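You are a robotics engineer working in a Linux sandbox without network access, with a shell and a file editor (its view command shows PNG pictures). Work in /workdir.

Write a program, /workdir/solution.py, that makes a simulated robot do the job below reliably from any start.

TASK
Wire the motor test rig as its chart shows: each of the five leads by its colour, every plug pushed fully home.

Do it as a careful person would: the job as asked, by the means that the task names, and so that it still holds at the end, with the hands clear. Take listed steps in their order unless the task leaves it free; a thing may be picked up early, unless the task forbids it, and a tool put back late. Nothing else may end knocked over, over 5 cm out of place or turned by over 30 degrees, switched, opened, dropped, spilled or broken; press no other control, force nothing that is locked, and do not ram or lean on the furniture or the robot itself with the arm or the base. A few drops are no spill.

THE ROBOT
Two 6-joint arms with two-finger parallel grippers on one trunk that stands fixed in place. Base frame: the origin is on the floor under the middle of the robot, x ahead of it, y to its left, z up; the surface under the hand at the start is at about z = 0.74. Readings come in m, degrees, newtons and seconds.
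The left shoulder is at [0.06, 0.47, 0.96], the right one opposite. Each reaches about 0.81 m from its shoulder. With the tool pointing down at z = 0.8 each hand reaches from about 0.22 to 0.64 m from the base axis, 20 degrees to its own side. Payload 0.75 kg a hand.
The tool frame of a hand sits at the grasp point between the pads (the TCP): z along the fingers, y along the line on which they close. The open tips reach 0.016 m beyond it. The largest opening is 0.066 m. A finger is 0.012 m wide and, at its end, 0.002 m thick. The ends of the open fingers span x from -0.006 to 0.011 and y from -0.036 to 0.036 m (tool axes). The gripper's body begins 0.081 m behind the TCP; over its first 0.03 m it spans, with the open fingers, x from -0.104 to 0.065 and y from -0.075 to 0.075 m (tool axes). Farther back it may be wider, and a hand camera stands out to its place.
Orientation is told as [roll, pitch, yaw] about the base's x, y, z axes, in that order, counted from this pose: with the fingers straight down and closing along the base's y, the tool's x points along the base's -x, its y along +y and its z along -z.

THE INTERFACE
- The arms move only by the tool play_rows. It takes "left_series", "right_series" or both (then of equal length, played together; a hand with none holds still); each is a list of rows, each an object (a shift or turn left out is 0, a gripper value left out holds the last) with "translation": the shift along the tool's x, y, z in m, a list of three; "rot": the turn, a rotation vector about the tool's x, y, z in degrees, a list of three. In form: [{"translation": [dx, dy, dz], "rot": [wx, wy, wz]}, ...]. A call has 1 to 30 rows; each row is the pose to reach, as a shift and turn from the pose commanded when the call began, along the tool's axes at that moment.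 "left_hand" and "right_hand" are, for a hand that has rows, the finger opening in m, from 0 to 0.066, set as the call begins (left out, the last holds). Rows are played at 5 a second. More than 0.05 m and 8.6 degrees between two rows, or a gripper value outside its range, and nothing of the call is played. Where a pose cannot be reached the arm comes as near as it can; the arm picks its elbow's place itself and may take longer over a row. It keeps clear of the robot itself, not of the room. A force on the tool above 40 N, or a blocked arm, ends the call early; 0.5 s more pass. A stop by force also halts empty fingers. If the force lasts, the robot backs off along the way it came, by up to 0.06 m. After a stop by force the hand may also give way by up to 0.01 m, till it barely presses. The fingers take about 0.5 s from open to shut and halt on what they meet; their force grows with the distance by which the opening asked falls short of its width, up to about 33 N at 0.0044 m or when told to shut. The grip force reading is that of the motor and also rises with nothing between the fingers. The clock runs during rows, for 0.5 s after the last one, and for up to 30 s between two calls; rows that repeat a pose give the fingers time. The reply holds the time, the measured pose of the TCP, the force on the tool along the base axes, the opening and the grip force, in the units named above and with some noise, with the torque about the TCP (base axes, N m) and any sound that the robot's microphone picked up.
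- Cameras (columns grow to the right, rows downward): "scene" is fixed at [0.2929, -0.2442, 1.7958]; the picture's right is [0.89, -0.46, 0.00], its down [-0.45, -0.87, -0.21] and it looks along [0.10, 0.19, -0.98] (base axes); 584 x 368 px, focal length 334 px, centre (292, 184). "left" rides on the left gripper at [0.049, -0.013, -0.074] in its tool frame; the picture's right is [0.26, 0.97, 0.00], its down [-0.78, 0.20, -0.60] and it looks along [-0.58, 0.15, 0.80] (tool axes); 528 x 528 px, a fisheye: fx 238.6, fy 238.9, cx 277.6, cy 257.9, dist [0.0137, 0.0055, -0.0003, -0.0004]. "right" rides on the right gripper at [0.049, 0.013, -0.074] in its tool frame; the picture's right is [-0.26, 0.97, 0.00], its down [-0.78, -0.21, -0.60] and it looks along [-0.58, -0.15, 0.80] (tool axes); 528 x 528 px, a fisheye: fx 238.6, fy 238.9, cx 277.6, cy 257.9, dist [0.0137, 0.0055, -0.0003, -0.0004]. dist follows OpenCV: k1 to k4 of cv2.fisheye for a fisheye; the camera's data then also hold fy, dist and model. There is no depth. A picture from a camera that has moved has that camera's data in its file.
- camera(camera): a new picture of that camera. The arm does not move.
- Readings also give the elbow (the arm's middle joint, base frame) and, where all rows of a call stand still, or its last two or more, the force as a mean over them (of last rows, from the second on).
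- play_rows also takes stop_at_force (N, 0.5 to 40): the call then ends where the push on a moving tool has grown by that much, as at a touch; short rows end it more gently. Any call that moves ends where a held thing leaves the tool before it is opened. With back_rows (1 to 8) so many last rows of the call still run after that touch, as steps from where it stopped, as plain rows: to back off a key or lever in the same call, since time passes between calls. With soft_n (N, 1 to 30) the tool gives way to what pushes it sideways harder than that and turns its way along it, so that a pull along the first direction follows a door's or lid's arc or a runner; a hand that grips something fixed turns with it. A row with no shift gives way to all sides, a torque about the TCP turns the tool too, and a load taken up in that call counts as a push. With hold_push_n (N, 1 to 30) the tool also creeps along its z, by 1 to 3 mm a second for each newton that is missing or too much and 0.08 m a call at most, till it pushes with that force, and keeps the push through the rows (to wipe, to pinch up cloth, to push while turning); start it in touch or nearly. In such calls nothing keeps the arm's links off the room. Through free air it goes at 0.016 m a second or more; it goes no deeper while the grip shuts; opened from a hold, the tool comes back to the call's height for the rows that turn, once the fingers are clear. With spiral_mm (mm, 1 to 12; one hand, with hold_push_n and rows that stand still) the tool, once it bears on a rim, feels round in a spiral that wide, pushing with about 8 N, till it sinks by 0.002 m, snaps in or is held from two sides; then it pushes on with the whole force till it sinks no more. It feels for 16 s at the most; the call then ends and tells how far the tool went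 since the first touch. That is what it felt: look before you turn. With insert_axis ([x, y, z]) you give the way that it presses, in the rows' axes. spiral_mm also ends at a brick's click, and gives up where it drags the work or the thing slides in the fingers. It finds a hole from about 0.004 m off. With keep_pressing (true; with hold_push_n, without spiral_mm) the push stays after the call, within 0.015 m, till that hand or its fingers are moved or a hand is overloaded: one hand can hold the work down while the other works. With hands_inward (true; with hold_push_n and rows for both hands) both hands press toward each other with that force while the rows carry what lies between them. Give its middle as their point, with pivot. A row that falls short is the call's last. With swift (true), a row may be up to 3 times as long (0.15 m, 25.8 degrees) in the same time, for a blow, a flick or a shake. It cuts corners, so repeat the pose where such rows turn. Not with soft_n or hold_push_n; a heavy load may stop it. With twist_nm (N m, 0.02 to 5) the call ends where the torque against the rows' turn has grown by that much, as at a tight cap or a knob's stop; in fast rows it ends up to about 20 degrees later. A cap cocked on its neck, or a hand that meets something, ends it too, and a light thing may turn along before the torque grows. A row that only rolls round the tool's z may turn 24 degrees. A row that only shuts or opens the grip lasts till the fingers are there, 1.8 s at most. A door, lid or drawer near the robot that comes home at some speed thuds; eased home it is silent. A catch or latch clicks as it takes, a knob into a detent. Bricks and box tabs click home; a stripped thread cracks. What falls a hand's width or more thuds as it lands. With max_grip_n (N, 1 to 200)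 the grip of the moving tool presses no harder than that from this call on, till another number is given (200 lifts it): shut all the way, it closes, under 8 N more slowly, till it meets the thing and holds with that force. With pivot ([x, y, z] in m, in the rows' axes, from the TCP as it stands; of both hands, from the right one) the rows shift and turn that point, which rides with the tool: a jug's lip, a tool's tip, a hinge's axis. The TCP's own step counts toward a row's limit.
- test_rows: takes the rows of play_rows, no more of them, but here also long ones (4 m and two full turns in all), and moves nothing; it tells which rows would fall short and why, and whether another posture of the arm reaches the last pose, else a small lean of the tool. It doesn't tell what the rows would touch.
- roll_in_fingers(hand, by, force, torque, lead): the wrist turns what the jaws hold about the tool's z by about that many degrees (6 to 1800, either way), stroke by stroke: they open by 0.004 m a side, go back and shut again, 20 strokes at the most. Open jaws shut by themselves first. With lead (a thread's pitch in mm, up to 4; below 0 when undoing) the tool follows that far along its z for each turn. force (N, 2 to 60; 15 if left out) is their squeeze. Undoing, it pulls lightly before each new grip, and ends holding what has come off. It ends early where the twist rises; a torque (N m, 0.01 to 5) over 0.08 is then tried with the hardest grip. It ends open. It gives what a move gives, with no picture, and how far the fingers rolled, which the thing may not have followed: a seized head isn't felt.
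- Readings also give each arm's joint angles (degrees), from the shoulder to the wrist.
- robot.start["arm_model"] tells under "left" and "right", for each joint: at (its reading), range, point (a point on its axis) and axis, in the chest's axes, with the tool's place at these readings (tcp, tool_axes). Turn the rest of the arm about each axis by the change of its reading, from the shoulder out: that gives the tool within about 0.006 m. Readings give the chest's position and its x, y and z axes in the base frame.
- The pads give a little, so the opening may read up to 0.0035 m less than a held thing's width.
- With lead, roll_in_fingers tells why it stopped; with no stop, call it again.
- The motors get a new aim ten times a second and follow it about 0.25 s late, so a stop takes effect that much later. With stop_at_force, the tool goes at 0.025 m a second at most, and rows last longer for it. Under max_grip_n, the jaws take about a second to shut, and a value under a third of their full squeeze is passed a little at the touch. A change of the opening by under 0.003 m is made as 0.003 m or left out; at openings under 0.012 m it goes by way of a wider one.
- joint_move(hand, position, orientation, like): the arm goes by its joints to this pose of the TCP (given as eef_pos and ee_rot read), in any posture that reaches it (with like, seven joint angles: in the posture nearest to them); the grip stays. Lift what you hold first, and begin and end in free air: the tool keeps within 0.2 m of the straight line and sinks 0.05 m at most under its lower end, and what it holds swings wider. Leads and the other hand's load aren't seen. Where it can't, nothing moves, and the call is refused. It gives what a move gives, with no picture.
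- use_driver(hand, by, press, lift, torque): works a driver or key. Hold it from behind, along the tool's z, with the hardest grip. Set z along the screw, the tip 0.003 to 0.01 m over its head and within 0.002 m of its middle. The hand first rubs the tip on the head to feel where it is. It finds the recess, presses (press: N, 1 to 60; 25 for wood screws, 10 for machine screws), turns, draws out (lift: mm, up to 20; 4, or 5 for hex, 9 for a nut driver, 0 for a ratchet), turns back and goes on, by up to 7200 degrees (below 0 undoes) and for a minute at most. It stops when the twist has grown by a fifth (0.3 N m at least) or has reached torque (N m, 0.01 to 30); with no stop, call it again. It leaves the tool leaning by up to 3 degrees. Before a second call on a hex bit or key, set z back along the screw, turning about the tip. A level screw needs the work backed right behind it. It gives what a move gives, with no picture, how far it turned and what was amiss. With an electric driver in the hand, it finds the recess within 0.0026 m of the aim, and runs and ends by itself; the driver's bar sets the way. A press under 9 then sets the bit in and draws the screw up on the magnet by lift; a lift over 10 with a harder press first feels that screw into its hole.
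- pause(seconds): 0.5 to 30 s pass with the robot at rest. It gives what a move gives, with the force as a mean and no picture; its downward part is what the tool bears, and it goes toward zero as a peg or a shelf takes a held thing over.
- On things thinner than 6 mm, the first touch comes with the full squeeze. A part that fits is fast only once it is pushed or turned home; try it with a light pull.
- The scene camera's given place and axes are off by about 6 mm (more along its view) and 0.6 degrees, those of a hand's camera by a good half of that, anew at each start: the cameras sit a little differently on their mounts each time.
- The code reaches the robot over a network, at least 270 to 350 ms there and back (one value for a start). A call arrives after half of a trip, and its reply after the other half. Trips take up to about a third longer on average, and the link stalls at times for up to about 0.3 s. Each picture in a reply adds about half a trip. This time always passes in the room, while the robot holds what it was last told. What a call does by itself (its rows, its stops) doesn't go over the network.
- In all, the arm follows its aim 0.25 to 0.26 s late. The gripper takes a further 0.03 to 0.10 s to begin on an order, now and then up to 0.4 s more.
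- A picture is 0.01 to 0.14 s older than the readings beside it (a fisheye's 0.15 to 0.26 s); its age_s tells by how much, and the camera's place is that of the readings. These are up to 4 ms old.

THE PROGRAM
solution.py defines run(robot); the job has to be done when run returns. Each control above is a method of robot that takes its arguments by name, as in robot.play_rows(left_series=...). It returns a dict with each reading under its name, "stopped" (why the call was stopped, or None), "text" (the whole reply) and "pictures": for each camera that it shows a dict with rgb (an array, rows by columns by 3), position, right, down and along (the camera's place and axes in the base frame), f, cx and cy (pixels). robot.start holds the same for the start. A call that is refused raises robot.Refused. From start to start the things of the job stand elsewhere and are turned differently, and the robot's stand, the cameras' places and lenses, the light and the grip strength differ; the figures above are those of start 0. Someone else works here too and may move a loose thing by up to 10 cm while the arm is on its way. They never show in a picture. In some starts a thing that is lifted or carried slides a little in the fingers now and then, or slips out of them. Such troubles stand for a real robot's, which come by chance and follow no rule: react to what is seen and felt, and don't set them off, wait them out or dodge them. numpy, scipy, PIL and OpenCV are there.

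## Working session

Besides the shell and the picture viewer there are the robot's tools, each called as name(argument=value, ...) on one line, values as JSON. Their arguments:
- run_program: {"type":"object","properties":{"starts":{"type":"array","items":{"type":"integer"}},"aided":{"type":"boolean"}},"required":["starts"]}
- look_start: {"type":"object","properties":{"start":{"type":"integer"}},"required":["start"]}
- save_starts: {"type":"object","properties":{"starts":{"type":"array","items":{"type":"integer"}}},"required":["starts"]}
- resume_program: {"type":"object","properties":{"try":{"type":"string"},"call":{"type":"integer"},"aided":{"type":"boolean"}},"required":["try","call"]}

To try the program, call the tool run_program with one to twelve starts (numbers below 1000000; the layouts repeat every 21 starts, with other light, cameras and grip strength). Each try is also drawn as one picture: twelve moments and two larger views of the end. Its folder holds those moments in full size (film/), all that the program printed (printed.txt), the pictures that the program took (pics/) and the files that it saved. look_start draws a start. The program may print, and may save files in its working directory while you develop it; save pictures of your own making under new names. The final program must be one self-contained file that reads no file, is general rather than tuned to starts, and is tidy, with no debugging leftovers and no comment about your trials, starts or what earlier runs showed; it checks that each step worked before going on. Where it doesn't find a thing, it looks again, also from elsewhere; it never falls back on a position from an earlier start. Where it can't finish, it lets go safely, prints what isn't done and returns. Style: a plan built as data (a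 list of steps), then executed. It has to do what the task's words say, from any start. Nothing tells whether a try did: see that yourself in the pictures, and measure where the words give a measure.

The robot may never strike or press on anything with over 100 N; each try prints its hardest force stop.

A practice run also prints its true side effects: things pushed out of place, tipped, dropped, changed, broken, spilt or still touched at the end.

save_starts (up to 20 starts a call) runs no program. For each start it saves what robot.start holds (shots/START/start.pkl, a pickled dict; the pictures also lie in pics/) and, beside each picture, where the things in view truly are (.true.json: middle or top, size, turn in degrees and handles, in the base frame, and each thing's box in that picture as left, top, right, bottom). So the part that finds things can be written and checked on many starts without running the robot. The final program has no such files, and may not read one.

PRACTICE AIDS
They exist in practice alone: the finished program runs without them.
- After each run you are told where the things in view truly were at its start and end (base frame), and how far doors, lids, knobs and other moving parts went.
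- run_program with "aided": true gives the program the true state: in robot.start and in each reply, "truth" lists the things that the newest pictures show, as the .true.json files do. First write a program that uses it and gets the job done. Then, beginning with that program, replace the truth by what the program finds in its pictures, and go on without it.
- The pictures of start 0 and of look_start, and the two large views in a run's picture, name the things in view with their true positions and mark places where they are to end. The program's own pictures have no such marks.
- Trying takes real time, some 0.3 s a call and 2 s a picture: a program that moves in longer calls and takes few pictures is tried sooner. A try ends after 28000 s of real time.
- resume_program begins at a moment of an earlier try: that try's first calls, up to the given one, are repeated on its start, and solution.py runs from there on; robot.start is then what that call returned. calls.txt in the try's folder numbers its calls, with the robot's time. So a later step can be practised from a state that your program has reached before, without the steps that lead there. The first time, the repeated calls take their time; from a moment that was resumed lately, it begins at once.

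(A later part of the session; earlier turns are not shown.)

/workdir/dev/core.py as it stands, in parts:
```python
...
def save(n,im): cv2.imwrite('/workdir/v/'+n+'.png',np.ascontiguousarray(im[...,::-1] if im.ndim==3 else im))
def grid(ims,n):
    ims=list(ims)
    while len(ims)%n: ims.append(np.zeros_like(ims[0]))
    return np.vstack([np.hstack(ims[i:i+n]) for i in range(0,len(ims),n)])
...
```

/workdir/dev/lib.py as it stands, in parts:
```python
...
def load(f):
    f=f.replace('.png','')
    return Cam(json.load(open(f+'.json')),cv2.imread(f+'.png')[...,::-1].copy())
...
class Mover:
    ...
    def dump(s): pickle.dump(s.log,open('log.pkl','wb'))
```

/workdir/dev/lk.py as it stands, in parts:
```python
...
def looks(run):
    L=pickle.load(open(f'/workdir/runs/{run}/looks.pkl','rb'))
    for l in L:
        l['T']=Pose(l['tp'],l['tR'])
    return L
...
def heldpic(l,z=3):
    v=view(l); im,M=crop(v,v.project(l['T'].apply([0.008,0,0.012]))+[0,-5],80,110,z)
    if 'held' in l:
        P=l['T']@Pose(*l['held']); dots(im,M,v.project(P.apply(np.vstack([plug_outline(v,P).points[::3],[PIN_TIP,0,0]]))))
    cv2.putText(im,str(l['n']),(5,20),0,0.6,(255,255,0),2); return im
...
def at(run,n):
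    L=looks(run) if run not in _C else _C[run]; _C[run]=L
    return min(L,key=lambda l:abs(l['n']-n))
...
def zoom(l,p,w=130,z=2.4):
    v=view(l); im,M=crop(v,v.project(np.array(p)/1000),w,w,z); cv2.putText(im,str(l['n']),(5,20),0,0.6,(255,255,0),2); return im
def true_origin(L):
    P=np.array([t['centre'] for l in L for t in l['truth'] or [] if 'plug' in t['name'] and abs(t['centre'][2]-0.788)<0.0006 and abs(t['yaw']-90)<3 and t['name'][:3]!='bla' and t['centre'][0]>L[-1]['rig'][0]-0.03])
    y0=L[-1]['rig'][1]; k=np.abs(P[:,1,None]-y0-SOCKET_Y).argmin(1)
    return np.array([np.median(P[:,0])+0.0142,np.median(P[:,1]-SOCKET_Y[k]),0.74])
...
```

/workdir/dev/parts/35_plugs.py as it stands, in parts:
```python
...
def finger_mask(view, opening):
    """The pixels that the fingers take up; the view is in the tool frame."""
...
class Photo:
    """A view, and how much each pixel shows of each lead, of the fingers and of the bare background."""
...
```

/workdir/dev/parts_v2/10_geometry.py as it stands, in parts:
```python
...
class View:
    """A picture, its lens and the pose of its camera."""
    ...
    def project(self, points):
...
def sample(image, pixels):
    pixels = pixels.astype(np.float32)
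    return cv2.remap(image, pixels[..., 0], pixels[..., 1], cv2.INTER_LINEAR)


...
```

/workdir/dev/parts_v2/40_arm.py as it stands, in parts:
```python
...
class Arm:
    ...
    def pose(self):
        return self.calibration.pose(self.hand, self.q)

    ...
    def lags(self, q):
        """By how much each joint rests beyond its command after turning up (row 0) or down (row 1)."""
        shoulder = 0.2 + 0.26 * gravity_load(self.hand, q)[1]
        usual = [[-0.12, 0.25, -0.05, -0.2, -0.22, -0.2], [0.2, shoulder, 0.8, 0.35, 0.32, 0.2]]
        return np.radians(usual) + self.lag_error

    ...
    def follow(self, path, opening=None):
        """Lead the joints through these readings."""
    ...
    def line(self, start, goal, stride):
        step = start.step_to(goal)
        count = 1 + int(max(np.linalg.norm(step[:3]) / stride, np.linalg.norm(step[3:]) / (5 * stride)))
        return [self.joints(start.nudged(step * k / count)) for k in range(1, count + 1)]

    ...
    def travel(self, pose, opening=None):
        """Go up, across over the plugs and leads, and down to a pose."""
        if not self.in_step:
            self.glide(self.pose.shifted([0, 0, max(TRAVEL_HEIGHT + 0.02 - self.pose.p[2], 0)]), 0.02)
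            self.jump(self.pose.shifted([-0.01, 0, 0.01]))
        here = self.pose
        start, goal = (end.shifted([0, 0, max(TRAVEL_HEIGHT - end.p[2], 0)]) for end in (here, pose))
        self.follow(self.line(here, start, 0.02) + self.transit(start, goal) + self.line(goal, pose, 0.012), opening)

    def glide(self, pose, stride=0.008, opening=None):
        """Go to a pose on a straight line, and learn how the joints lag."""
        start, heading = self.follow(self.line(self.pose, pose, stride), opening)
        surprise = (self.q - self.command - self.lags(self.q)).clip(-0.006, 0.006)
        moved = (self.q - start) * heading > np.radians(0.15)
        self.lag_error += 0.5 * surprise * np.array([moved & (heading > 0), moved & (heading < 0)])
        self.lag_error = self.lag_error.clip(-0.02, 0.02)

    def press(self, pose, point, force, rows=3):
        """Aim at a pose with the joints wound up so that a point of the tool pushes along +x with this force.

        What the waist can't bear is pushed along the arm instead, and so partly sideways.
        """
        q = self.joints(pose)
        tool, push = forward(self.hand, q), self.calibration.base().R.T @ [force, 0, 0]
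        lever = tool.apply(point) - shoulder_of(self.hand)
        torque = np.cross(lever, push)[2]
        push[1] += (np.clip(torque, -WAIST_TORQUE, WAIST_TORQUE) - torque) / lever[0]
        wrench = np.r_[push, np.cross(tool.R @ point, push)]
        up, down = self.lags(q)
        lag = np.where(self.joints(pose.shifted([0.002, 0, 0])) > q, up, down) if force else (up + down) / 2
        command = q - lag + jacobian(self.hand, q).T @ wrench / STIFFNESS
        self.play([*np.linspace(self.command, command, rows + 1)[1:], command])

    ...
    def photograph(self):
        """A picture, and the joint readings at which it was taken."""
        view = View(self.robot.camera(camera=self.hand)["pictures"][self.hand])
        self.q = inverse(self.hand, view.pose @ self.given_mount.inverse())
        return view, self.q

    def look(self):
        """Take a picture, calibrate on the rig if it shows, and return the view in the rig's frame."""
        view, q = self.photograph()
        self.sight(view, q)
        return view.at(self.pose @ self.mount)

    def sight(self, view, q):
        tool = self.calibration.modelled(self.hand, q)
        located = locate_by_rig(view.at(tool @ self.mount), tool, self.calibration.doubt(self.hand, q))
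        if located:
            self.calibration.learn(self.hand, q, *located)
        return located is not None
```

```bash
cd /workdir; cat dev/core.py dev/lk.py dev/brief.sh; ls; ls runs 2>/dev/null
```

```text
import glob as _g
for _f in sorted(_g.glob('/workdir/dev/parts/*.py')): exec(compile(open(_f).read(),_f,'exec'))
import pickle, json, time, sys
np.set_printoptions(precision=4,suppress=True,linewidth=180)
def save(n,im): cv2.imwrite('/workdir/v/'+n+'.png',np.ascontiguousarray(im[...,::-1] if im.ndim==3 else im))
def grid(ims,n):
    ims=list(ims)
    while len(ims)%n: ims.append(np.zeros_like(ims[0]))
    return np.vstack([np.hstack(ims[i:i+n]) for i in range(0,len(ims),n)])
def loadpic(f):
    f=f.replace('.png',''); d=json.load(open(f+'.json')); d['rgb']=cv2.imread(f+'.png')[...,::-1].copy(); return d
from core import *
def looks(run):
    L=pickle.load(open(f'/workdir/runs/{run}/looks.pkl','rb'))
    for l in L:
        l['T']=Pose(l['tp'],l['tR'])
    return L
def view(l):
    p=dict(l['pic']); p['rgb']=cv2.imdecode(l['jpg'],1); return View(p,Pose(l['p'],l['R']))
def crop(v,c,w,h,z,g=0.7):
    M=np.array([[z,0,-z*(c[0]-w/2)+(z-1)/2],[0,z,-z*(c[1]-h/2)+(z-1)/2]],float)
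    im=cv2.warpAffine(v.rgb,M,(int(w*z),int(h*z)),flags=cv2.INTER_CUBIC); return (255*(im/190).clip(0,1)**g).astype(np.uint8),M
def dots(im,M,px,col=(255,255,0)):
    for p in px: cv2.circle(im,tuple((M@np.r_[p,1]).round().astype(int)),1,col,-1)
def heldpic(l,z=3):
    v=view(l); im,M=crop(v,v.project(l['T'].apply([0.008,0,0.012]))+[0,-5],80,110,z)
    if 'held' in l:
        P=l['T']@Pose(*l['held']); dots(im,M,v.project(P.apply(np.vstack([plug_outline(v,P).points[::3],[PIN_TIP,0,0]]))))
    cv2.putText(im,str(l['n']),(5,20),0,0.6,(255,255,0),2); return im
def true_plug(l,origin):
    P=l['T']@Pose(*l['anchor'])
    t=min((t for t in l['truth'] if t['name']==l['colour']+' test plug'),key=lambda t:np.linalg.norm(np.array(t['centre'])-origin-P.p))
    return np.array(t['centre'])-origin,t['yaw']-90,t['tilt']-90
def at(run,n):
    L=looks(run) if run not in _C else _C[run]; _C[run]=L
    return min(L,key=lambda l:abs(l['n']-n))
_C={}
def origin(l): return l['rig'][:3]
def truths(l):
    B=Pose(l['rig'][:3],about_z(l['rig'][3])).inverse()
    return [(t['name'].split()[0],B.apply(t['centre']),t['yaw']-90,t['tilt']-90) for t in l['truth'] or [] if 'plug' in t['name']]
def zoom(l,p,w=130,z=2.4):
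    v=view(l); im,M=crop(v,v.project(np.array(p)/1000),w,w,z); cv2.putText(im,str(l['n']),(5,20),0,0.6,(255,255,0),2); return im
def true_origin(L):
    P=np.array([t['centre'] for l in L for t in l['truth'] or [] if 'plug' in t['name'] and abs(t['centre'][2]-0.788)<0.0006 and abs(t['yaw']-90)<3 and t['name'][:3]!='bla' and t['centre'][0]>L[-1]['rig'][0]-0.03])
    y0=L[-1]['rig'][1]; k=np.abs(P[:,1,None]-y0-SOCKET_Y).argmin(1)
    return np.array([np.median(P[:,0])+0.0142,np.median(P[:,1]-SOCKET_Y[k]),0.74])
def true_plugs(l,o):
    return [(t['name'].split()[0],np.array(t['centre'])-o,t['yaw']-90,t['tilt']-90) for t in l['truth'] or [] if 'plug' in t['name']]
def photo(l,tool=False):
    v=view(l); vt=v.at(l['T'].inverse()@v.pose); return Photo(vt if tool else v,finger_mask(vt,l['opening']))
#!/bin/bash
# brief log
grep -E "PLUG_IN|pinch| pick |probe|RECOVER|SEARCH|RESEAT|lay_down|!!|held|insert |depth|mount|sight.*False" /workdir/runs/$1/log.txt | sed -E 's/^ *([0-9]+) +[0-9]+ +/\1 /; s/ +/ /g; s/ p-?[0-9.]+ r-?[0-9]+ tilt/ t/; s/\[.heard: snap.\]/SNAP/; s/ (left|right) (red|black|yellow|blue|purple)$//' | cut -c1-110 | awk '/PLUG_IN|RECOVER/{printf "\n%s",$0;next}{printf " | %s",$0}'; echo
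dev
pics
runs
shots
solution.py
start0
v
002_start0
003_start0
003_start3
004_start0
005_start0
006_start0
007_start0
008_start2
009_start0
009_start2
010_start0
010_start2
010_start3
010_start5
```

```bash
cd /workdir; ls runs/010_start3 runs/010_start3/film | head -50; dev/brief.sh 010_start3 | cut -c1-900 | head -30
```

```text
runs/010_start3:
calls.txt
film
film.png
log.txt
looks.pkl
pics
printed.txt
solution.py

runs/010_start3/film:
00_0s.png
01_49s.png
02_99s.png
03_142s.png
04_204s.png
05_289s.png
06_405s.png
07_567s.png
08_778s.png
09_912s.png
10_1071s.png
11_1226s.png
 | 6 mount [-4.6 0.2 7. 0.5 -0.7 0.3] | 17 mount [ 5.6 3.6 -5.8 -2.3 -0.3 1.1]
23 PLUG_IN black 6 | 23 pick right black [ -51.5 -238. 6. ] y-177 t 0 | 26 sight right False [0. 0. 0.] [0. 0. 0.] | 26 pick right black [-43.7 -47.8 6. ] y-177 t -20 | 30 pick left black [-144.5 332.8 6. ] y2 t 40 | 37 pinch True [-142.8 333. 4. ] y1 p3.3 r2 [-2. 0.8 26. ] | 38 insert 6 y -0.013 roll -6.0 | 40 held [0.5 0.3 1.8] y-0 p-2.7 r-0 tip [0.5 0.3 0.5] 0.75 0.0108 | 45 probe True 0 | 47 !! SNAP
51 PLUG_IN blue 8 | 52 pick right blue [ -68.1 -268.3 6.4] y-38 t 30 | 59 pinch True [ -67.9 -270.5 5.3] y-38 p0.7 r2 [ 1. 0.8 26. ] | 60 insert 8 y -0.101 roll 0.0 | 62 held [ 0. -0.3 1.2] y-0 p-1.3 r0 tip [ 0. -0.4 0.5] 0.82 0.0108 | 67 probe True 0 | 68 !! SNAP
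72 PLUG_IN yellow 7 | 72 pick right yellow [ -78.3 -198.3 6.1] y4 t 30 | 79 pinch True [ -77.4 -198.7 5.3] y5 p-0.5 r1 [-2. 0.8 26. ] | 80 insert 7 y -0.057 roll 6.0 | 82 held [-0.5 -0.4 1.3] y0 p-0.1 r0 tip [-0.5 -0.3 1.2] 0.66 0.0108 | 87 probe True 0 | 88 !! SNAP
92 PLUG_IN yellow 5 | 93 pick left yellow [ -84.1 -105.6 5.9] y-26 t 40 | 96 pick right yellow [-90.4 -92.8 5.9] y-150 t 0 | 99 SEARCH yellow 5 | 103 pick left yellow [ -84.7 -105.9 5.9] y-27 t 40 | 105 SEARCH yellow 5 | 107 pick left yellow [ -84.7 -106.1 5.9] y-28 t 40 | 109 SEARCH yellow 5 | 111 pick left yellow [ -84.8 -106.4 5.9] y-26 t 40 | 113 SEARCH yellow 5 | 115 pick left yellow [ -84.8 -106. 5.9] y-27 t 40 | 117 SEARCH yellow 5 | 119 pick left yellow [ -84.7 -106.1 5.9] y-26 t 40 | 121 SEARCH yellow 5 | 123 pick left yellow [ -84.8 -106.3 5.9] y-26 t 40
125 RECOVER Setback("the plug couldn't be picked up")
125 PLUG_IN purple 9 | 125 pick left purple [-93.7 62.3 5.9] y-14 t 20 | 131 pinch True [-93.3 62.5 5.7] y-13 p-2.0 r0 [-2. 0.8 26. ] | 132 lay_down [-250. -60. 6.] y0 p0.0 r0 | 137 pick right purple [-116.7 -21.1 5.8] y-20 t 30 | 139 pick right purple [-123.3 -26.2 5.9] y-1 t 30 | 146 !! ['stopped in row 1 (right hand): the force on the tool passed its limit at 40 N (the readings are from 
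146 RECOVER Halted('stopped in row 1 (right hand): the force on the tool passed its limit at 40 N (the reading
146 PLUG_IN red 3 | 149 pick left red [-109.3 113.3 5.9] y34 t 30 | 151 pick left red [-151.6 105.2 6.5] y43 t 30 | 157 pinch True [-151.7 104.3 8.4] y44 p-7.5 r-2 [-2. 0.8 26. ] | 158 insert 3 y 0.14 roll -0.0 | 160 held [-1. -0.2 -0.4] y0 p3.4 r-0 tip [-1. -0.1 1.2] 0.56 0.011 | 163 probe False 0 | 168 probe True 0 | 170 !! SNAP
174 PLUG_IN purple 11 | 175 pick right purple [-250. -60. 6.] y0 t 30 | 177 pick right purple [-244.9 -82.6 6. ] y-42 t 30 | 179 pick right purple [-123.1 -26.3 5.8] y-1 t 30 | 185 pinch True [-122.5 -26. 5.6] y-7 p-0.9 r-0 [-2. 0.8 26. ] | 186 insert 11 y -0.257 roll 0.0 | 188 held [-0.1 -0.4 1.1] y0 p0.6 r0 tip [-0.1 -0.3 1.4] 0.71 0.0108 | 193 probe True 0 | 194 !! SNAP
198 PLUG_IN blue 10 | 198 pick right blue [-116.6 -338.8 5.8] y-52 t 30 | 204 pinch True [-115.6 -336.7 6. ] y-61 p-2.2 r-1 [-2. 0.8 26. ] | 205 insert 10 y -0.211 roll 0.0 | 207 held [ 0.5 -0.2 0.5] y0 p0.3 r-0 tip [ 0.5 -0.2 0.6] 0.75 0.0108 | 212 probe True 0 | 214 !! SNAP
218 PLUG_IN black 1 | 219 pick left black [-129. 227.5 5.9] y42 t 30 | 221 pick left black [-160.4 206.8 5.9] y60 t 30 | 223 sight left False [0. 0. 0.] [0. 0. 0.] | 224 pick right black [-231.9 -183. 6. ] y70 t 10 | 227 pick left black [-182.5 300.7 6.1] y-46 t 35 | 229 pick left black [-145.6 212.4 5.9] y131 t 10 | 232 sight left False [0. 0. 0.] [0. 0. 0.] | 234 pick right black [ -63.4 -105.9 6. ] y145 t 0 | 239 pick left black [-70.5 294.2 6.1] y-155 t 0
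242 RECOVER Setback("the plug couldn't be picked up")
242 PLUG_IN red 2 | 242 pick left red [-156.8 112.9 5.8] y95 t 30 | 246 sight left False [0. 0. 0.] [0. 0. 0.]
246 RECOVER Setback('another lead lies in the way') | 248 depth 2 None | 248 depth 3 13.5 | 248 depth 1 None | 250 depth 2 None | 250 depth 1 None | 252 depth 2 None | 252 depth 1 None | 254 depth 2 None | 254 depth 3 13.5 | 254 depth 1 None | 256 depth 2 None | 256 depth 3 13.4 | 256 depth 1 None | 258 depth 2 None | 258 depth 3 13.3 | 258 depth 1 None | 260 depth 3 14.5 | 260 depth 5 None | 260 depth 7 13.1 | 260 depth 6 None | 262 depth 3 13.6 | 262 depth 5 None | 262 depth 6 None | 264 depth 3 14.1 | 264 depth 5 None | 264 depth 6 None | 266 depth 5 None | 266 depth 7 13.1 | 266 depth 6 None | 266 depth 8 13.8 | 268 depth 5 None | 268 depth 7 13.1 | 268 depth 6 None | 270 depth 5 None | 270 depth 7 12.2 | 270 depth 6 None | 270 depth 8 13.7 | 273 depth 7 13.5 | 273 depth 8 13.7 | 273 depth 10 13.7 | 273 depth 9 None | 275 depth 8 13.9 | 275 depth 10 14.1 | 275 depth 9 None | 275 dept
277 PLUG_IN yellow 5 | 278 pick left yellow [ -82.7 -104.6 6. ] y-29 t 40 | 285 pinch True [ -86.8 -102.5 9.6] y-31 p1.6 r-0 [ 1. 0.8 26. ] | 286 insert 5 y 0.052 roll -0.0 | 287 !! ['stopped in row 10 (left hand): the held thing left the tool; the commanded pose is now the measured o
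287 RECOVER Halted('stopped in row 10 (left hand): the held thing left the tool; the commanded pose is now the
288 PLUG_IN purple 9 | 288 SEARCH purple 9 | 294 pick left purple [-245.5 -82.2 6.2] y-124 t 20 | 297 sight left False [0. 0. 0.] [0. 0. 0.] | 299 sight left False [0. 0. 0.] [0. 0. 0.] | 302 pinch False [-244.6 -82.2 9.3] y-125 p0.6 r-16 [-2. 0.8 26. ] | 306 pinch False [-244.6 -82.2 9.3] y-125 p0.6 r-16 [-2. 5. 26.] | 307 pick left purple [-245.3 -84.2 6.2] y-127 t 20 | 309 sight left False [0. 0. 0.] [0. 0. 0.] | 311 sight left False [0. 0. 0.] [0. 0. 0.] | 314 pinch False [-249.4 -79.9 8.5] y-125 p-4.5 r8 [ 1. 0.8 26. ] | 318 pinch False [-249.4 -79.9 8.5] y-125 p-4.5 r8 [ 1. 5. 26.] | 319 pick left purple [-250.5 -81. 5.9] y-126 t 20 | 321 sight left False [0. 0. 0.] [0. 0. 0.] | 323 sight left False [0. 0. 0.] [0. 0. 0.] | 326 pinch False [-249.6 -77.1 8.2] y-129 p1.6 r-7 [-5. 0.8 26. ] | 328 pinch True [-249.6 -77.1 8.2] y-129 p1.6 r-7 [-5. 5. 26.] | 329 lay_down [-250. -120. 6.] 
370 PLUG_IN black 1 | 371 pick left black [-166.9 105.2 6. ] y97 t 30 | 374 sight left False [0. 0. 0.] [0. 0. 0.] | 376 sight left False [0. 0. 0.] [0. 0. 0.] | 379 pinch True [-165.4 91.4 6.1] y104 p0.0 r4 [ 1. 0.8 20. ] | 380 insert 1 y 0.255 roll 6.0 | 383 held [ 0.6 0.1 -0.1] y-0 p-0.0 r0 tip [ 0.6 0. -0.1] 0.79 0.0108 | 388 probe True 0 | 390 !! SNAP
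394 PLUG_IN red 2 | 394 pick left red [-143.8 115.8 5.9] y77 t 30 | 398 sight left False [0. 0. 0.] [0. 0. 0.] | 400 pinch True [-143.8 116.8 7.9] y78 p-2.9 r1 [-2. 0.8 26. ] | 401 insert 2 y 0.207 roll -0.0 | 403 held [-0.7 -0.1 -0.5] y0 p1.7 r-0 tip [-0.7 -0.1 0.3] 0.73 0.0108 | 406 probe False 0 | 410 probe False 0 | 415 probe True 1.1 | 417 !! SNAP
421 PLUG_IN yellow 5 | 421 pick left yellow [-59.6 -71.6 6.2] y-20 t 40 | 427 pinch False [-57.9 -71.6 4.9] y-20 p1.0 r-2 [-2. 0.8 26. ] | 429 pinch False [-57.9 -71.6 4.9] y-20 p1.0 r-2 [-2. 5. 26.] | 430 pick left yellow [-58.8 -71.3 6. ] y-20 t 40 | 436 pinch False [-58.8 -72.4 6.5] y-24 p-0.8 r1 [ 1. 0.8 26. ] | 438 pinch False [-58.8 -72.4 6.5] y-24 p-0.8 r1 [ 1. 5. 26.] | 439 pick left yellow [-58.3 -72.5 6. ] y-24 t 35 | 441 SEARCH yellow 5 | 449 pick left yellow [-71.3 -61.4 5.9] y139 t -30 | 452 pick left yellow [-56.6 -70.3 6.2] y-26 t 40 | 455 SEARCH yellow 5 | 463 pick left yellow [-72.2 -61.4 6.1] y138 t -30 | 466 pick left yellow [-56.5 -70.4 6.1] y-24 t 40 | 469 SEARCH yellow 5 | 477 pick left yellow [-71.5 -61.4 6. ] y138 t -30
480 RECOVER Setback("the plug couldn't be picked up")
480 PLUG_IN yellow 5 | 480 pick left yellow [-56.6 -70.2 6.3] y-24 t 40 | 483 SEARCH yellow 5 | 493 pick left yellow [-56.8 -68.1 6. ] y-23 t 35 | 496 pick right yellow [-113.4 -59.5 6.1] y46 t 20 | 499 pick left yellow [-56.5 -69.7 5.9] y-23 t 40 | 501 SEARCH yellow 5 | 508 SEARCH yellow 5 | 517 pick left yellow [-71.2 -61.6 6. ] y136 t -30 | 520 pick left yellow [-56.2 -70.4 6. ] y-24 t 40
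```

View /workdir/start0/pics/000_scene.png

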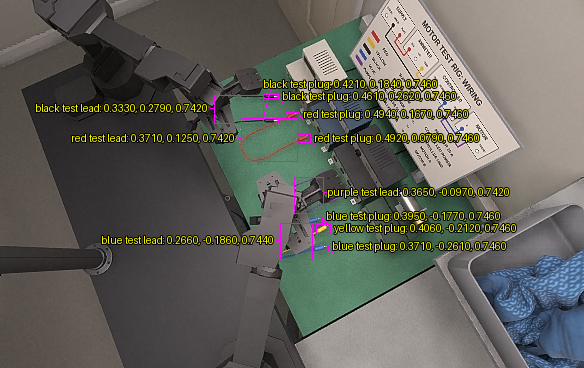

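```bash
cd /workdir; grep -E "^1(3[5-9]|4[0-7]) " runs/010_start3/log.txt | cut -c1-330; grep -E "^14[3-7]" runs/010_start3/calls.txt | cut -c1-400
```

```text
135   311   grip 0.024 0.0239 [-248.9  -58.9   19.8]
136   313   glide [-249.2  -60.    68.6] err [ 0.6  1.6 -2. ] [0.2 0.2 0.3] dq 0.04 2.41 0.68 0.16 0.03 0.06 F [ 0.   0.4 -2.5]
137   318   travel left [-209.2  329.8  220.1] err [0.3 0.8 0.2] [ 0.2  0.1 -0. ] dq 0.14 1.16 -0.19 -0.10 0.37 0.04 F [ 2.5 -1.3 -0.3]
137   318  pick right purple [-116.7  -21.1    5.8] y-20 p-0.6 r1 tilt 30
138   323   travel right [-118.1  -20.6   69.3] err [-0.3 -0.3 -1. ] [ 0.  -0.3 -0.3] dq -0.05 0.45 0.27 0.17 0.17 0.18 F [-0.1 -0.6  0.9]
139   323     sight right True [ 0.8  0.2 -0.5] [-0.1 -0.1  0.1]
139   323       true purple [-117.4  -23.3    6.1] [0.419, -0.004, 0.746] -1.0 90
139   323     saw black [ -63. -106.] 145 0.52; purple [-123.  -26.] -1 0.69;
139   323  picked False
139   323  pick right purple [-123.3  -26.2    5.9] y-1 p-0.4 r-1 tilt 30
140   326   travel right [-124.9  -26.2   69.3] err [ 1.3 -0.6 -0.6] [-0.1 -0.2 -0.3] dq 0.15 0.56 -0.06 0.23 0.36 -0.14 F [-0.6 -0.7  1.8]
141   326     sight right True [ 0.  -0.2  0.1] [0. 0. 0.]
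141   326       true purple [-117.4  -23.3    6.1] [0.419, -0.004, 0.746] -1.0 90
141   326     saw yellow [ -84. -106.] -28 0.55; black [-42. -91.] 164 0.49; purple [-123.  -26.] -1 0.79;
142   329   glide [-124.7  -26.3   36.3] err [ 0.5 -0.5  1.2] [-0.  -0.1 -0.1] dq -0.17 0.26 0.94 0.39 0.39 -0.34 F [-2.2 -5.1  1.1]
143   329     sight right True [-0.   0.2 -0.1] [-0.1  0.  -0.1]
143   329       true purple [-117.4  -23.2    6. ] [0.419, -0.004, 0.746] -1.0 90
144   332   glide [-123.9  -26.3   18.3] err [-0.6 -0.7  1.6] [-0.2 -0.1 -0.1] dq -0.07 0.08 0.26 0.38 0.61 -0.31 F [-3.9 -5.   6.9]
145   333   glide [-123.5  -25.9   17.4] err [-0.2  1.4  2.5] [ 0.2 -0.2  0.3] dq 0.34 -0.07 1.00 -0.06 0.34 -0.07 F [-6.6 -7.3  8.6]
146   334       !! ['stopped in row 1 (right hand): the force on the tool passed its limit at 40 N (the readings are from after the stop); the commanded pose is now the measured one']
146   334 RECOVER Halted('stopped in row 1 (right hand): the force on the tool passed its limit at 40 N (the readings are from after the stop); the commanded pose is now the measured one')
146   334 PLUG_IN red 3
147   336   glide [-123.4  -24.3  120. ] err [-0.3 -1.5 -2.2] [-0.3  0.2 -0. ] dq 0.01 2.35 1.15 0.22 -0.00 -0.18 F [ 0.3  1.1 -2.1]
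143 329.3 s camera
144 331.6 s play_rows
145 333.1 s play_rows
146 334.1 s play_rows
147 336.3 s play_rows
```

View /workdir/runs/010_start3/film.png

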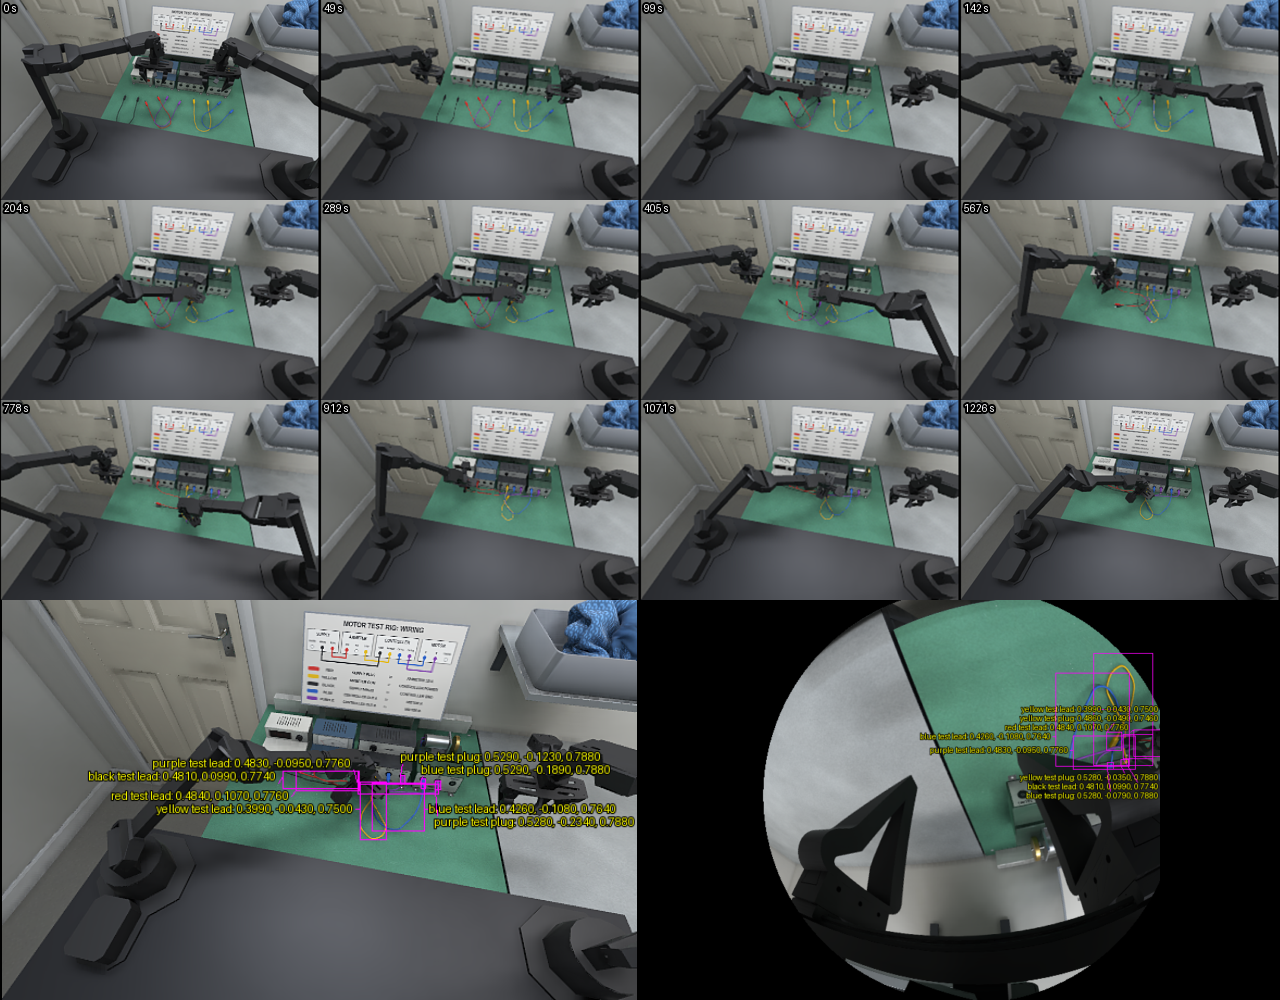

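```bash
cd /workdir/dev; cat > t27.py <<'E'
from lk import *
ims=[]
for run,n,p in (('010_start3',141,(-123,-26,6)),('010_start3',143,(-123,-26,6)),('010_start3',179,(-123,-26,6))):
    l=at(run,n); ims.append(zoom(l,p,160,2.6))
l=at('010_start2',100); print(l['n']); h=heldpic(l,3.78); ims.append(cv2.resize(h,ims[0].shape[1::-1]))
save('a',grid(ims,2))
E
python t27.py; grep -E "^ ?(9[4-9]|10[0-9]) " ../runs/010_start2/log.txt | cut -c1-200
```

```text
100
 94   172     sight left False [0. 0. 0.] [0. 0. 0.]
 94   172       true black  [-117.4  317.5    4.6] [0.426, 0.336, 0.746] 67.0 90
 95   174   glide [-115.4  310.    18.4] err [ 2.7 -3.1  0.7] [-0.6 -0.5 -0.1] dq -0.17 0.18 0.65 0.37 -0.15 -0.11 F [-2.8  1.8  3. ]
 96   176   glide [-117.   311.8   17.9] err [0.4 1.5 1.8] [ 0.1 -0.1 -0.1] dq -0.01 1.51 0.04 0.14 -0.24 -0.28 F [ 3.7 -1.8 -3.2]
 97   178   grip 0 0.0112 [-116.9  313.5   20. ]
 97   178   pinch True [-114.5  312.2    5. ] y68 p2.1 r3 [-2.   0.8 26. ]
 98   180   glide [-121.9  313.5   50. ] err [-0.4 -0.2  0.9] [-0.1  0.3 -0.6] dq -0.22 1.32 0.13 0.08 -0.45 -0.39 F [ 3.  -2.6 -2.7]
 98   180  picked [ -8.3   0.  -12.6] y0 p-30.1 r0
 98   180  insert 1 y 0.255 roll -0.0
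 99   185   travel left [-55.  255.   63.4] err [-0.5  0.7 -0.9] [0.2 0.  0.1] dq 0.11 0.27 0.14 -0.28 0.17 0.41 F [ 0.7 -0.9  0.6]
100   185     sight left True [ 0.3 -0.3 -0.2] [-0.1 -0.   0. ]
100   185       true black  [-59.4 259.5  43.6] [0.484, 0.278, 0.785] 0.0 97
100   185     held [-0.9  0.5 -1.8] y0 p-8.4 r0 tip [-1.2  0.5 -5.8] 0.64 0.0109
101   188   glide [-36.6 254.5  65.3] err [-0.8 -0.   0.2] [-0.1 -0.1 -0. ] dq -0.15 0.08 0.27 -0.44 -0.37 0.57 F [1.1 0.3 0.4]
102   190   glide [-31.1 254.5  65.3] err [ 0.   0.1 -0.6] [ 0.   0.1 -0.1] dq 0.02 0.23 0.78 0.33 0.03 -0.15 F [-2.6  1.4 -0.2]
103   191   glide [-25.1 254.5  65.3] err [-1.4 -0.5 -2. ] [ 0.   0.4 -0.2] dq 0.09 0.33 0.88 0.68 -0.13 -0.45 F [-6.9  2.5  2.1]
104   193   press 3 x 3.6 tip [  1.3 254.1  46. ] err [-2.2 -1.  -2.3] [-0.2  0.2  0.1] dq 0.86 0.53 1.41 0.11 -0.20 0.93 F [-13.9   3.    4.9]
105   194   press 8 x 3.8 tip [  1.3 254.   45.7] err [-2.4 -0.9 -2.5] [ 0.4  0.4 -0.5] dq 1.85 0.77 1.82 1.24 -0.23 -0.56 F [-15.8   2.4   1.8]
105   194  probe False 0 left black
106   196   glide [-35.4 254.7  64.9] err [ 1.5 -0.1 -0.5] [ 0.1  0.1 -0.1] dq -0.33 1.76 -0.24 0.90 -0.47 -1.11 F [ 3.1 -1.6 -2.2]
107   197   glide [-29.9 254.7  64.9] err [1.2 0.2 0.7] [ 0.1 -0.2  0.1] dq 0.05 0.29 0.64 0.40 -0.26 -0.20 F [-2.5  2.3  1.5]
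108   198   glide [-23.9 254.7  64.9] err [-2.3 -1.3 -0.9] [0. 0. 0.] dq 0.41 0.26 1.04 -0.24 0.14 0.81 F [-8.8  2.8  4.7]
109   200   press 3 x 2.8 tip [  0.4 253.4  47.2] err [-2.3 -1.6 -1.1] [ 0.1  0.3 -0.1] dq 0.95 0.40 1.33 1.00 0.07 -0.34 F [-15.    4.3   3.5]
109   200  probe False 0 left black
```

View /workdir/v/a.png

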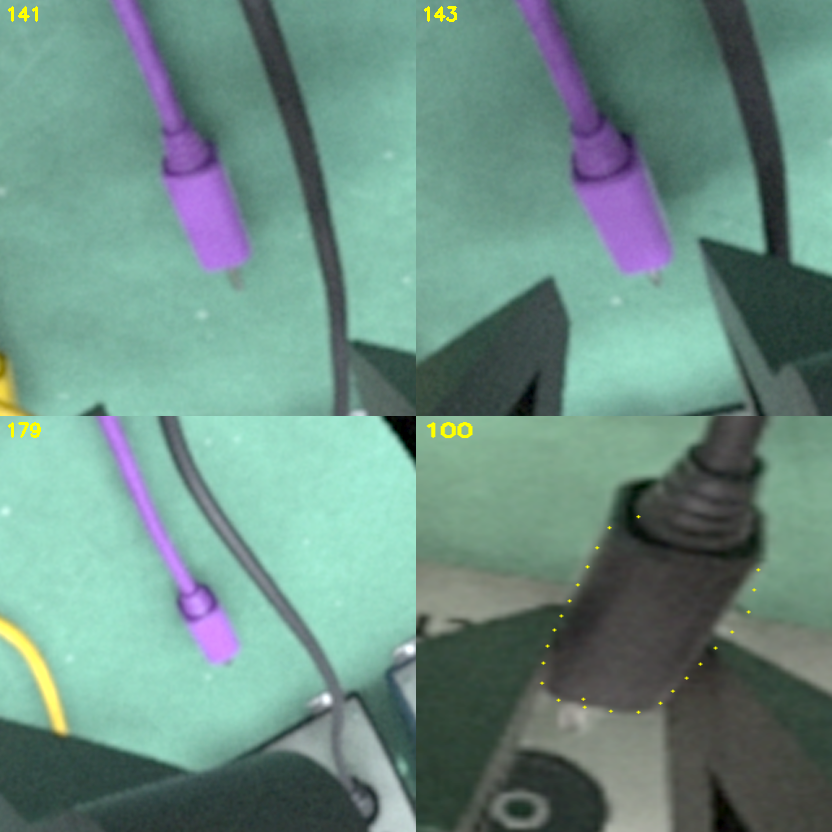

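```bash
cd /workdir/dev; python - <<'E'
import re
p='parts/40_arm.py'; s=open(p).read()
old=s[s.index('    def glide(self, pose, stride=0.008'):s.index('    def press(self')]
new='''    def glide(self, *poses, stride=0.008, opening=None):
        """Go through these poses on straight lines."""
        return self.follow([q for ends in zip((self.pose,) + poses, poses) for q in self.line(*ends, stride)], opening)

    def settle(self, pose):
        """Glide to a pose in free air, and learn how the joints lag."""
        start, heading = self.glide(pose, stride=0.004)
        surprise = (self.q - self.command - self.lags(self.q)).clip(-0.006, 0.006)
        moved = (self.q - start) * heading > np.radians(0.15)
        self.lag_error += 0.5 * surprise * np.array([moved & (heading > 0), moved & (heading < 0)])
        self.lag_error = self.lag_error.clip(-0.02, 0.02)

'''
s=s.replace(old,new)
s=s.replace('self.pose.p[2], 0)]), 0.02)','self.pose.p[2], 0)]), stride=0.02)')
s=s.replace('''        """Take a picture, calibrate on the rig if it shows, and return the view in the rig's frame."""
        view, q = self.photograph()
        self.sight(view, q)
        return view.at(self.pose @ self.mount)''','''        """Take a picture, calibrate on the rig if it shows, and return the photo in the rig's frame."""
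        view, q = self.photograph()
        self.sight(view, q)
        return Photo(view.at(self.pose @ self.mount), finger_mask(view.at(self.mount), self.opening))''')
open(p,'w').write(s)
E
cat t18.py; cat bench.py | head -40; ls ../shots; python - <<'E'
import json,glob
d=json.load(open(glob.glob('/workdir/shots/1/pics/*scene*.true.json')[0])); print(str(d)[:900])
E
```

```text
from lk import *
L=looks('008_start2'); out={}
for l in L:
    if 'held' in l or l['n']<130: continue
    v=view(l); S=[s for s in WIRING if abs(SOCKET_Y[s]-l['tp'][1])<0.11]
    if l['n']>620 and l['n']%3: continue
    if not S or np.linalg.norm(l['p'][[0,2]]-[0,0.048])>0.22: continue
    c=Colours(v.rgb); print(l['n'],(l['tp']*1000).round(),{s:(lambda d:d and round(float(d)*1000,1))(pin_depth(v,c,s)) for s in S})
from lk import *
from multiprocessing import Pool
RUNS=sys.argv[1:] or ['010_start2','010_start3','010_start5']
def job(a):
    run,l,o=a; v=view(l); t=time.time()
    c=photo(l); S=find_plugs(c); dt=time.time()-t; T=true_plugs(l,o); out=[]; used=set()
    for col,p,yaw,tilt in T:
        ray=unit(p-v.pose.p); d=[np.linalg.norm(np.cross(s.pose.p-v.pose.p,ray)) if s.colour==col else 9 for s in S]
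        k=int(np.argmin(d)) if d else None; hit=k is not None and d[k]<0.012
        if hit: used.add(k)
        if p[0]>-0.03 and p[2]>0.04: continue
        if np.linalg.norm(p-l['tp'])<0.025 and l['opening']<0.015: continue
        off=p-v.pose.p; px=v.project(p)
        if not(v.covers(px) and np.hypot(*off[:2])<-1.6*off[2] and np.linalg.norm(px-v.centre)<0.95*v.focal[0]): continue
        if not hit and c.fingers[int(px[1])-4:int(px[1])+5,int(px[0])-4:int(px[0])+5].any(): continue
        if hit: out.append(('hit',run,l['n'],col,p,np.degrees(wrap(heading(S[k].pose)-np.radians(yaw))),S[k].pose.p-p,S[k].score))
        else: out.append(('miss',run,l['n'],col,p))
    for k,s in enumerate(S):
        if k not in used and not any(np.linalg.norm(np.cross(plug_at(q,PIN_LENGTH).p-v.pose.p,unit(s.pose.p-v.pose.p)))<0.012 for q in WIRING if WIRING[q]==s.colour): out.append(('false',run,l['n'],s.colour,s.pose.p,s.score))
    return out+[('t',dt)]
if __name__=='__main__':
    cv2.setNumThreads(1); A=[]
    for run in RUNS:
        L=looks(run); o=true_origin(L); last=None
        for l in L:
            if 'held' in l or not l['truth']: continue
            if any(np.linalg.norm(l['tp']-m['tp'])<0.005 and l['n']-m['n']<40 for _,m,_ in A[-20:] if _ is o): continue
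            A.append((run,l,o))
    with Pool(2) as P: R=sum(P.map(job,A),[])
    pickle.dump(R,open('bench.pkl','wb'))
    print(len(A),'looks; s each',np.mean([r[1] for r in R if r[0]=='t']).round(2))
    for c in CHART:
        H=[r for r in R if r[0]=='hit' and r[3]==c]; e=np.abs([r[5] for r in H])
        print(c,'hit',len(H),'miss',sum(r[0]=='miss' and r[3]==c for r in R),'false',sum(r[0]=='false' and r[3]==c for r in R),'yaw med %.1f >10: %d >90: %d'%(np.median(e),(e>10).sum(),(e>90).sum()),'z err>4:',sum(abs(r[6][2])>0.004 for r in H))
0
1
10
11
12
13
14
15
16
17
18
19
2
3
4
5
6
7
8
9
{'time_s': 0.0, 'things': [{'name': 'red test lead', 'centre': [0.3, 0.11, 0.744], 'corners': [[0.225, 0.113, 0.743], [0.363, 0.022, 0.746], [0.412, 0.108, 0.747], [0.257, 0.172, 0.742]], 'top_z': 0.747, 'box': [215, 180, 274, 215]}, {'name': 'red test plug', 'centre': [0.432, 0.098, 0.746], 'size': [0.012, 0.012, 0.05], 'yaw': 66.0, 'tilt': 89, 'foot_top_z': [0.74, 0.753], 'box': [274, 183, 292, 189]}, {'name': 'red test plug', 'centre': [0.384, 0.012, 0.746], 'size': [0.012, 0.012, 0.05], 'yaw': 65.0, 'tilt': 90, 'foot_top_z': [0.74, 0.752], 'box': [267, 213, 285, 219]}, {'name': 'yellow test lead', 'centre': [0.304, -0.088, 0.742], 'corners': [[0.23, -0.106, 0.742], [0.395, -0.146, 0.746], [0.409, -0.059, 0.746], [0.238, -0.046, 0.742]], 'top_z': 0.746, 'box': [220, 235, 299, 277]}, {'name': 'yellow test plug', 'centre': [0.432, -0.063, 0.746], 'size': [0.012, 0.012, 0.05], 'yaw': 81.
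```

```bash
cd /workdir/dev; cat > t28.py <<'E'
from core import *
import glob
lay={}
for k in range(20):
    T=[]
    for f in glob.glob(f'/workdir/shots/{k}/pics/*.true.json'): T+=json.load(open(f))['things']
    if k==0: print(sorted({t['name'] for t in T}))
    U={ (t['name'],tuple(t['centre'])):t for t in T}.values()
    lay[k]=list(U)
pickle.dump(lay,open('lay.pkl','wb'))
for t in lay[1]:
    if 'plug' not in t['name'] and 'lead' not in t['name']: print(t['name'],t['centre'])
E
python t28.py | head -40
```

```text
['black test lead', 'black test plug', 'blue test lead', 'blue test plug', 'purple test lead', 'purple test plug', 'red test lead', 'red test plug', 'yellow test lead', 'yellow test plug']
```

```bash
cd /workdir/dev; cat t22.py t25.py | head -60; python - <<'E'
import pickle
L=pickle.load(open('loc.pkl','rb')); print(type(L), len(L)); print(str(L)[:500])
E
```

```text
from t19 import *
for st in (0,2,3,5):
  for hand in HANDS:
    V=mount_views(f'010_start{st}',hand); g=given(st,hand)
    print(st,hand,[(lambda m:m and (g.step_to(m)*1000).round(1).tolist())(fit_mount(V[a:b],g,0.066)) for a,b in ((0,1),(1,3),(0,3))])
for st in range(20):
    s=pickle.load(open(f'/workdir/shots/{st}/start.pkl','rb'))
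    print(st,[(lambda m:m and (given(st,h).step_to(m)*1000).round(1).tolist())(fit_mount([View(s['pictures'][h])],given(st,h),0.066)) for h in HANDS])
from t19 import *
src=open('parts/30_calibration.py').read()
a=src.index('def locate_by_rig'); b=src.index('# The edges round')
exec(src[a:b].replace("    if not fits or","    print('   ',round(doubt,3),shows_red_socket(moved(fits[0][1])),[(int(f[0]),(f[1][:3]*1000).round().astype(int).tolist()) for f in fits[:4]])\n    if not fits or"))
for st in (0,2,3,5):
  C=Calibration()
  for hand in HANDS:
    V=mount_views(f'010_start{st}',hand); g=given(st,hand); m=fit_mount(V[1:3],g,0.066);  print(st,hand)
    for v in V[1:4]:
        q=inverse(hand,v.pose@g.inverse()); tool=C.modelled(hand,q); L=locate_by_rig(v.at(tool@m),tool,C.doubt(hand,q))
        if L and hand=='left' and v is V[3]: C.learn(hand,q,*L)
        if not L: print('NONE')
<class 'list'> 111
[(0, [0.545, -0.028, 0.74], {'h': 'left', 'tag': 'pic', 'pic': {'position': array([0.2981, 0.19  , 0.9553]), 'right': array([-0.2288,  0.9675, -0.1077]), 'down': array([0.3884, 0.1922, 0.9012]), 'along': array([ 0.8927,  0.1644, -0.4197]), 'f': 238.6, 'cx': 277.6, 'cy': 257.9, 'fy': 238.9, 'dist': array([ 0.0137,  0.0055, -0.0003, -0.0004]), 'model': 'fisheye', 'age_s': 0.172, 'rgb': array([[[1, 1, 0],
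        [0, 0, 0],
        [0, 0, 0],
        ...,
        [1, 1, 1],
        [0, 1, 0],
     
```

```bash
cd /workdir/dev; cat > t29.py <<'E'
from lk import *
lay=pickle.load(open('lay.pkl','rb'))
ims=[]; rig={}
for k in range(20):
    s=pickle.load(open(f'/workdir/shots/{k}/start.pkl','rb')); v=View(s['pictures']['scene'])
    x,y=np.meshgrid(np.arange(0.75,0.15,-0.002),np.arange(0.55,-0.55,-0.002),indexing='ij')
    im=sample(v.rgb,v.project(np.stack([x,y,0*x+0.746],-1)))
    top=sample(v.rgb,v.project(np.stack([x,y,0*x+0.88],-1))).astype(float)
    if k==0: ref=top[20:90,140:440].astype(np.float32)
    r=cv2.matchTemplate(top[:140].astype(np.float32),ref,cv2.TM_CCOEFF_NORMED); i,j=np.unravel_index(r.argmax(),r.shape)
    rig[k]=(0.543-(i-20)*0.002,-0.028-(j-140)*0.002,r.max())
    im=(255*(im/200).clip(0,1)**0.7).astype(np.uint8); cv2.putText(im,str(k),(5,20),0,0.7,(255,255,0),2); ims.append(im[60:,40:-40])
print({k:np.round(v,3).tolist() for k,v in rig.items()})
for k in (0,2,3,5): print(k,true_origin(looks(f'010_start{k}')))
pickle.dump(rig,open('rigs.pkl','wb'))
save('a',grid(ims[:15],3))
E
python t29.py
```

```text
{0: [0.543, -0.028, 1.0], 1: [0.511, -0.004, 0.789], 2: [0.525, 0.012, 0.759], 3: [0.511, 0.146, 0.494], 4: [0.525, 0.022, 0.849], 5: [0.525, -0.04, 0.779], 6: [0.519, 0.02, 0.813], 7: [0.521, -0.036, 0.885], 8: [0.531, 0.022, 0.954], 9: [0.525, 0.008, 0.786], 10: [0.513, -0.104, 0.679], 11: [0.481, 0.086, 0.368], 12: [0.473, -0.034, 0.691], 13: [0.543, 0.002, 0.951], 14: [0.525, 0.022, 0.961], 15: [0.531, 0.004, 0.925], 16: [0.533, 0.06, 0.926], 17: [0.525, 0.068, 0.848], 18: [0.531, 0.006, 0.818], 19: [0.525, 0.002, 0.836]}
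0 [ 0.5432 -0.028   0.74  ]
2 [0.5432 0.022  0.74  ]
3 [0.5432 0.022  0.74  ]
5 [ 0.5432 -0.028   0.74  ]
```

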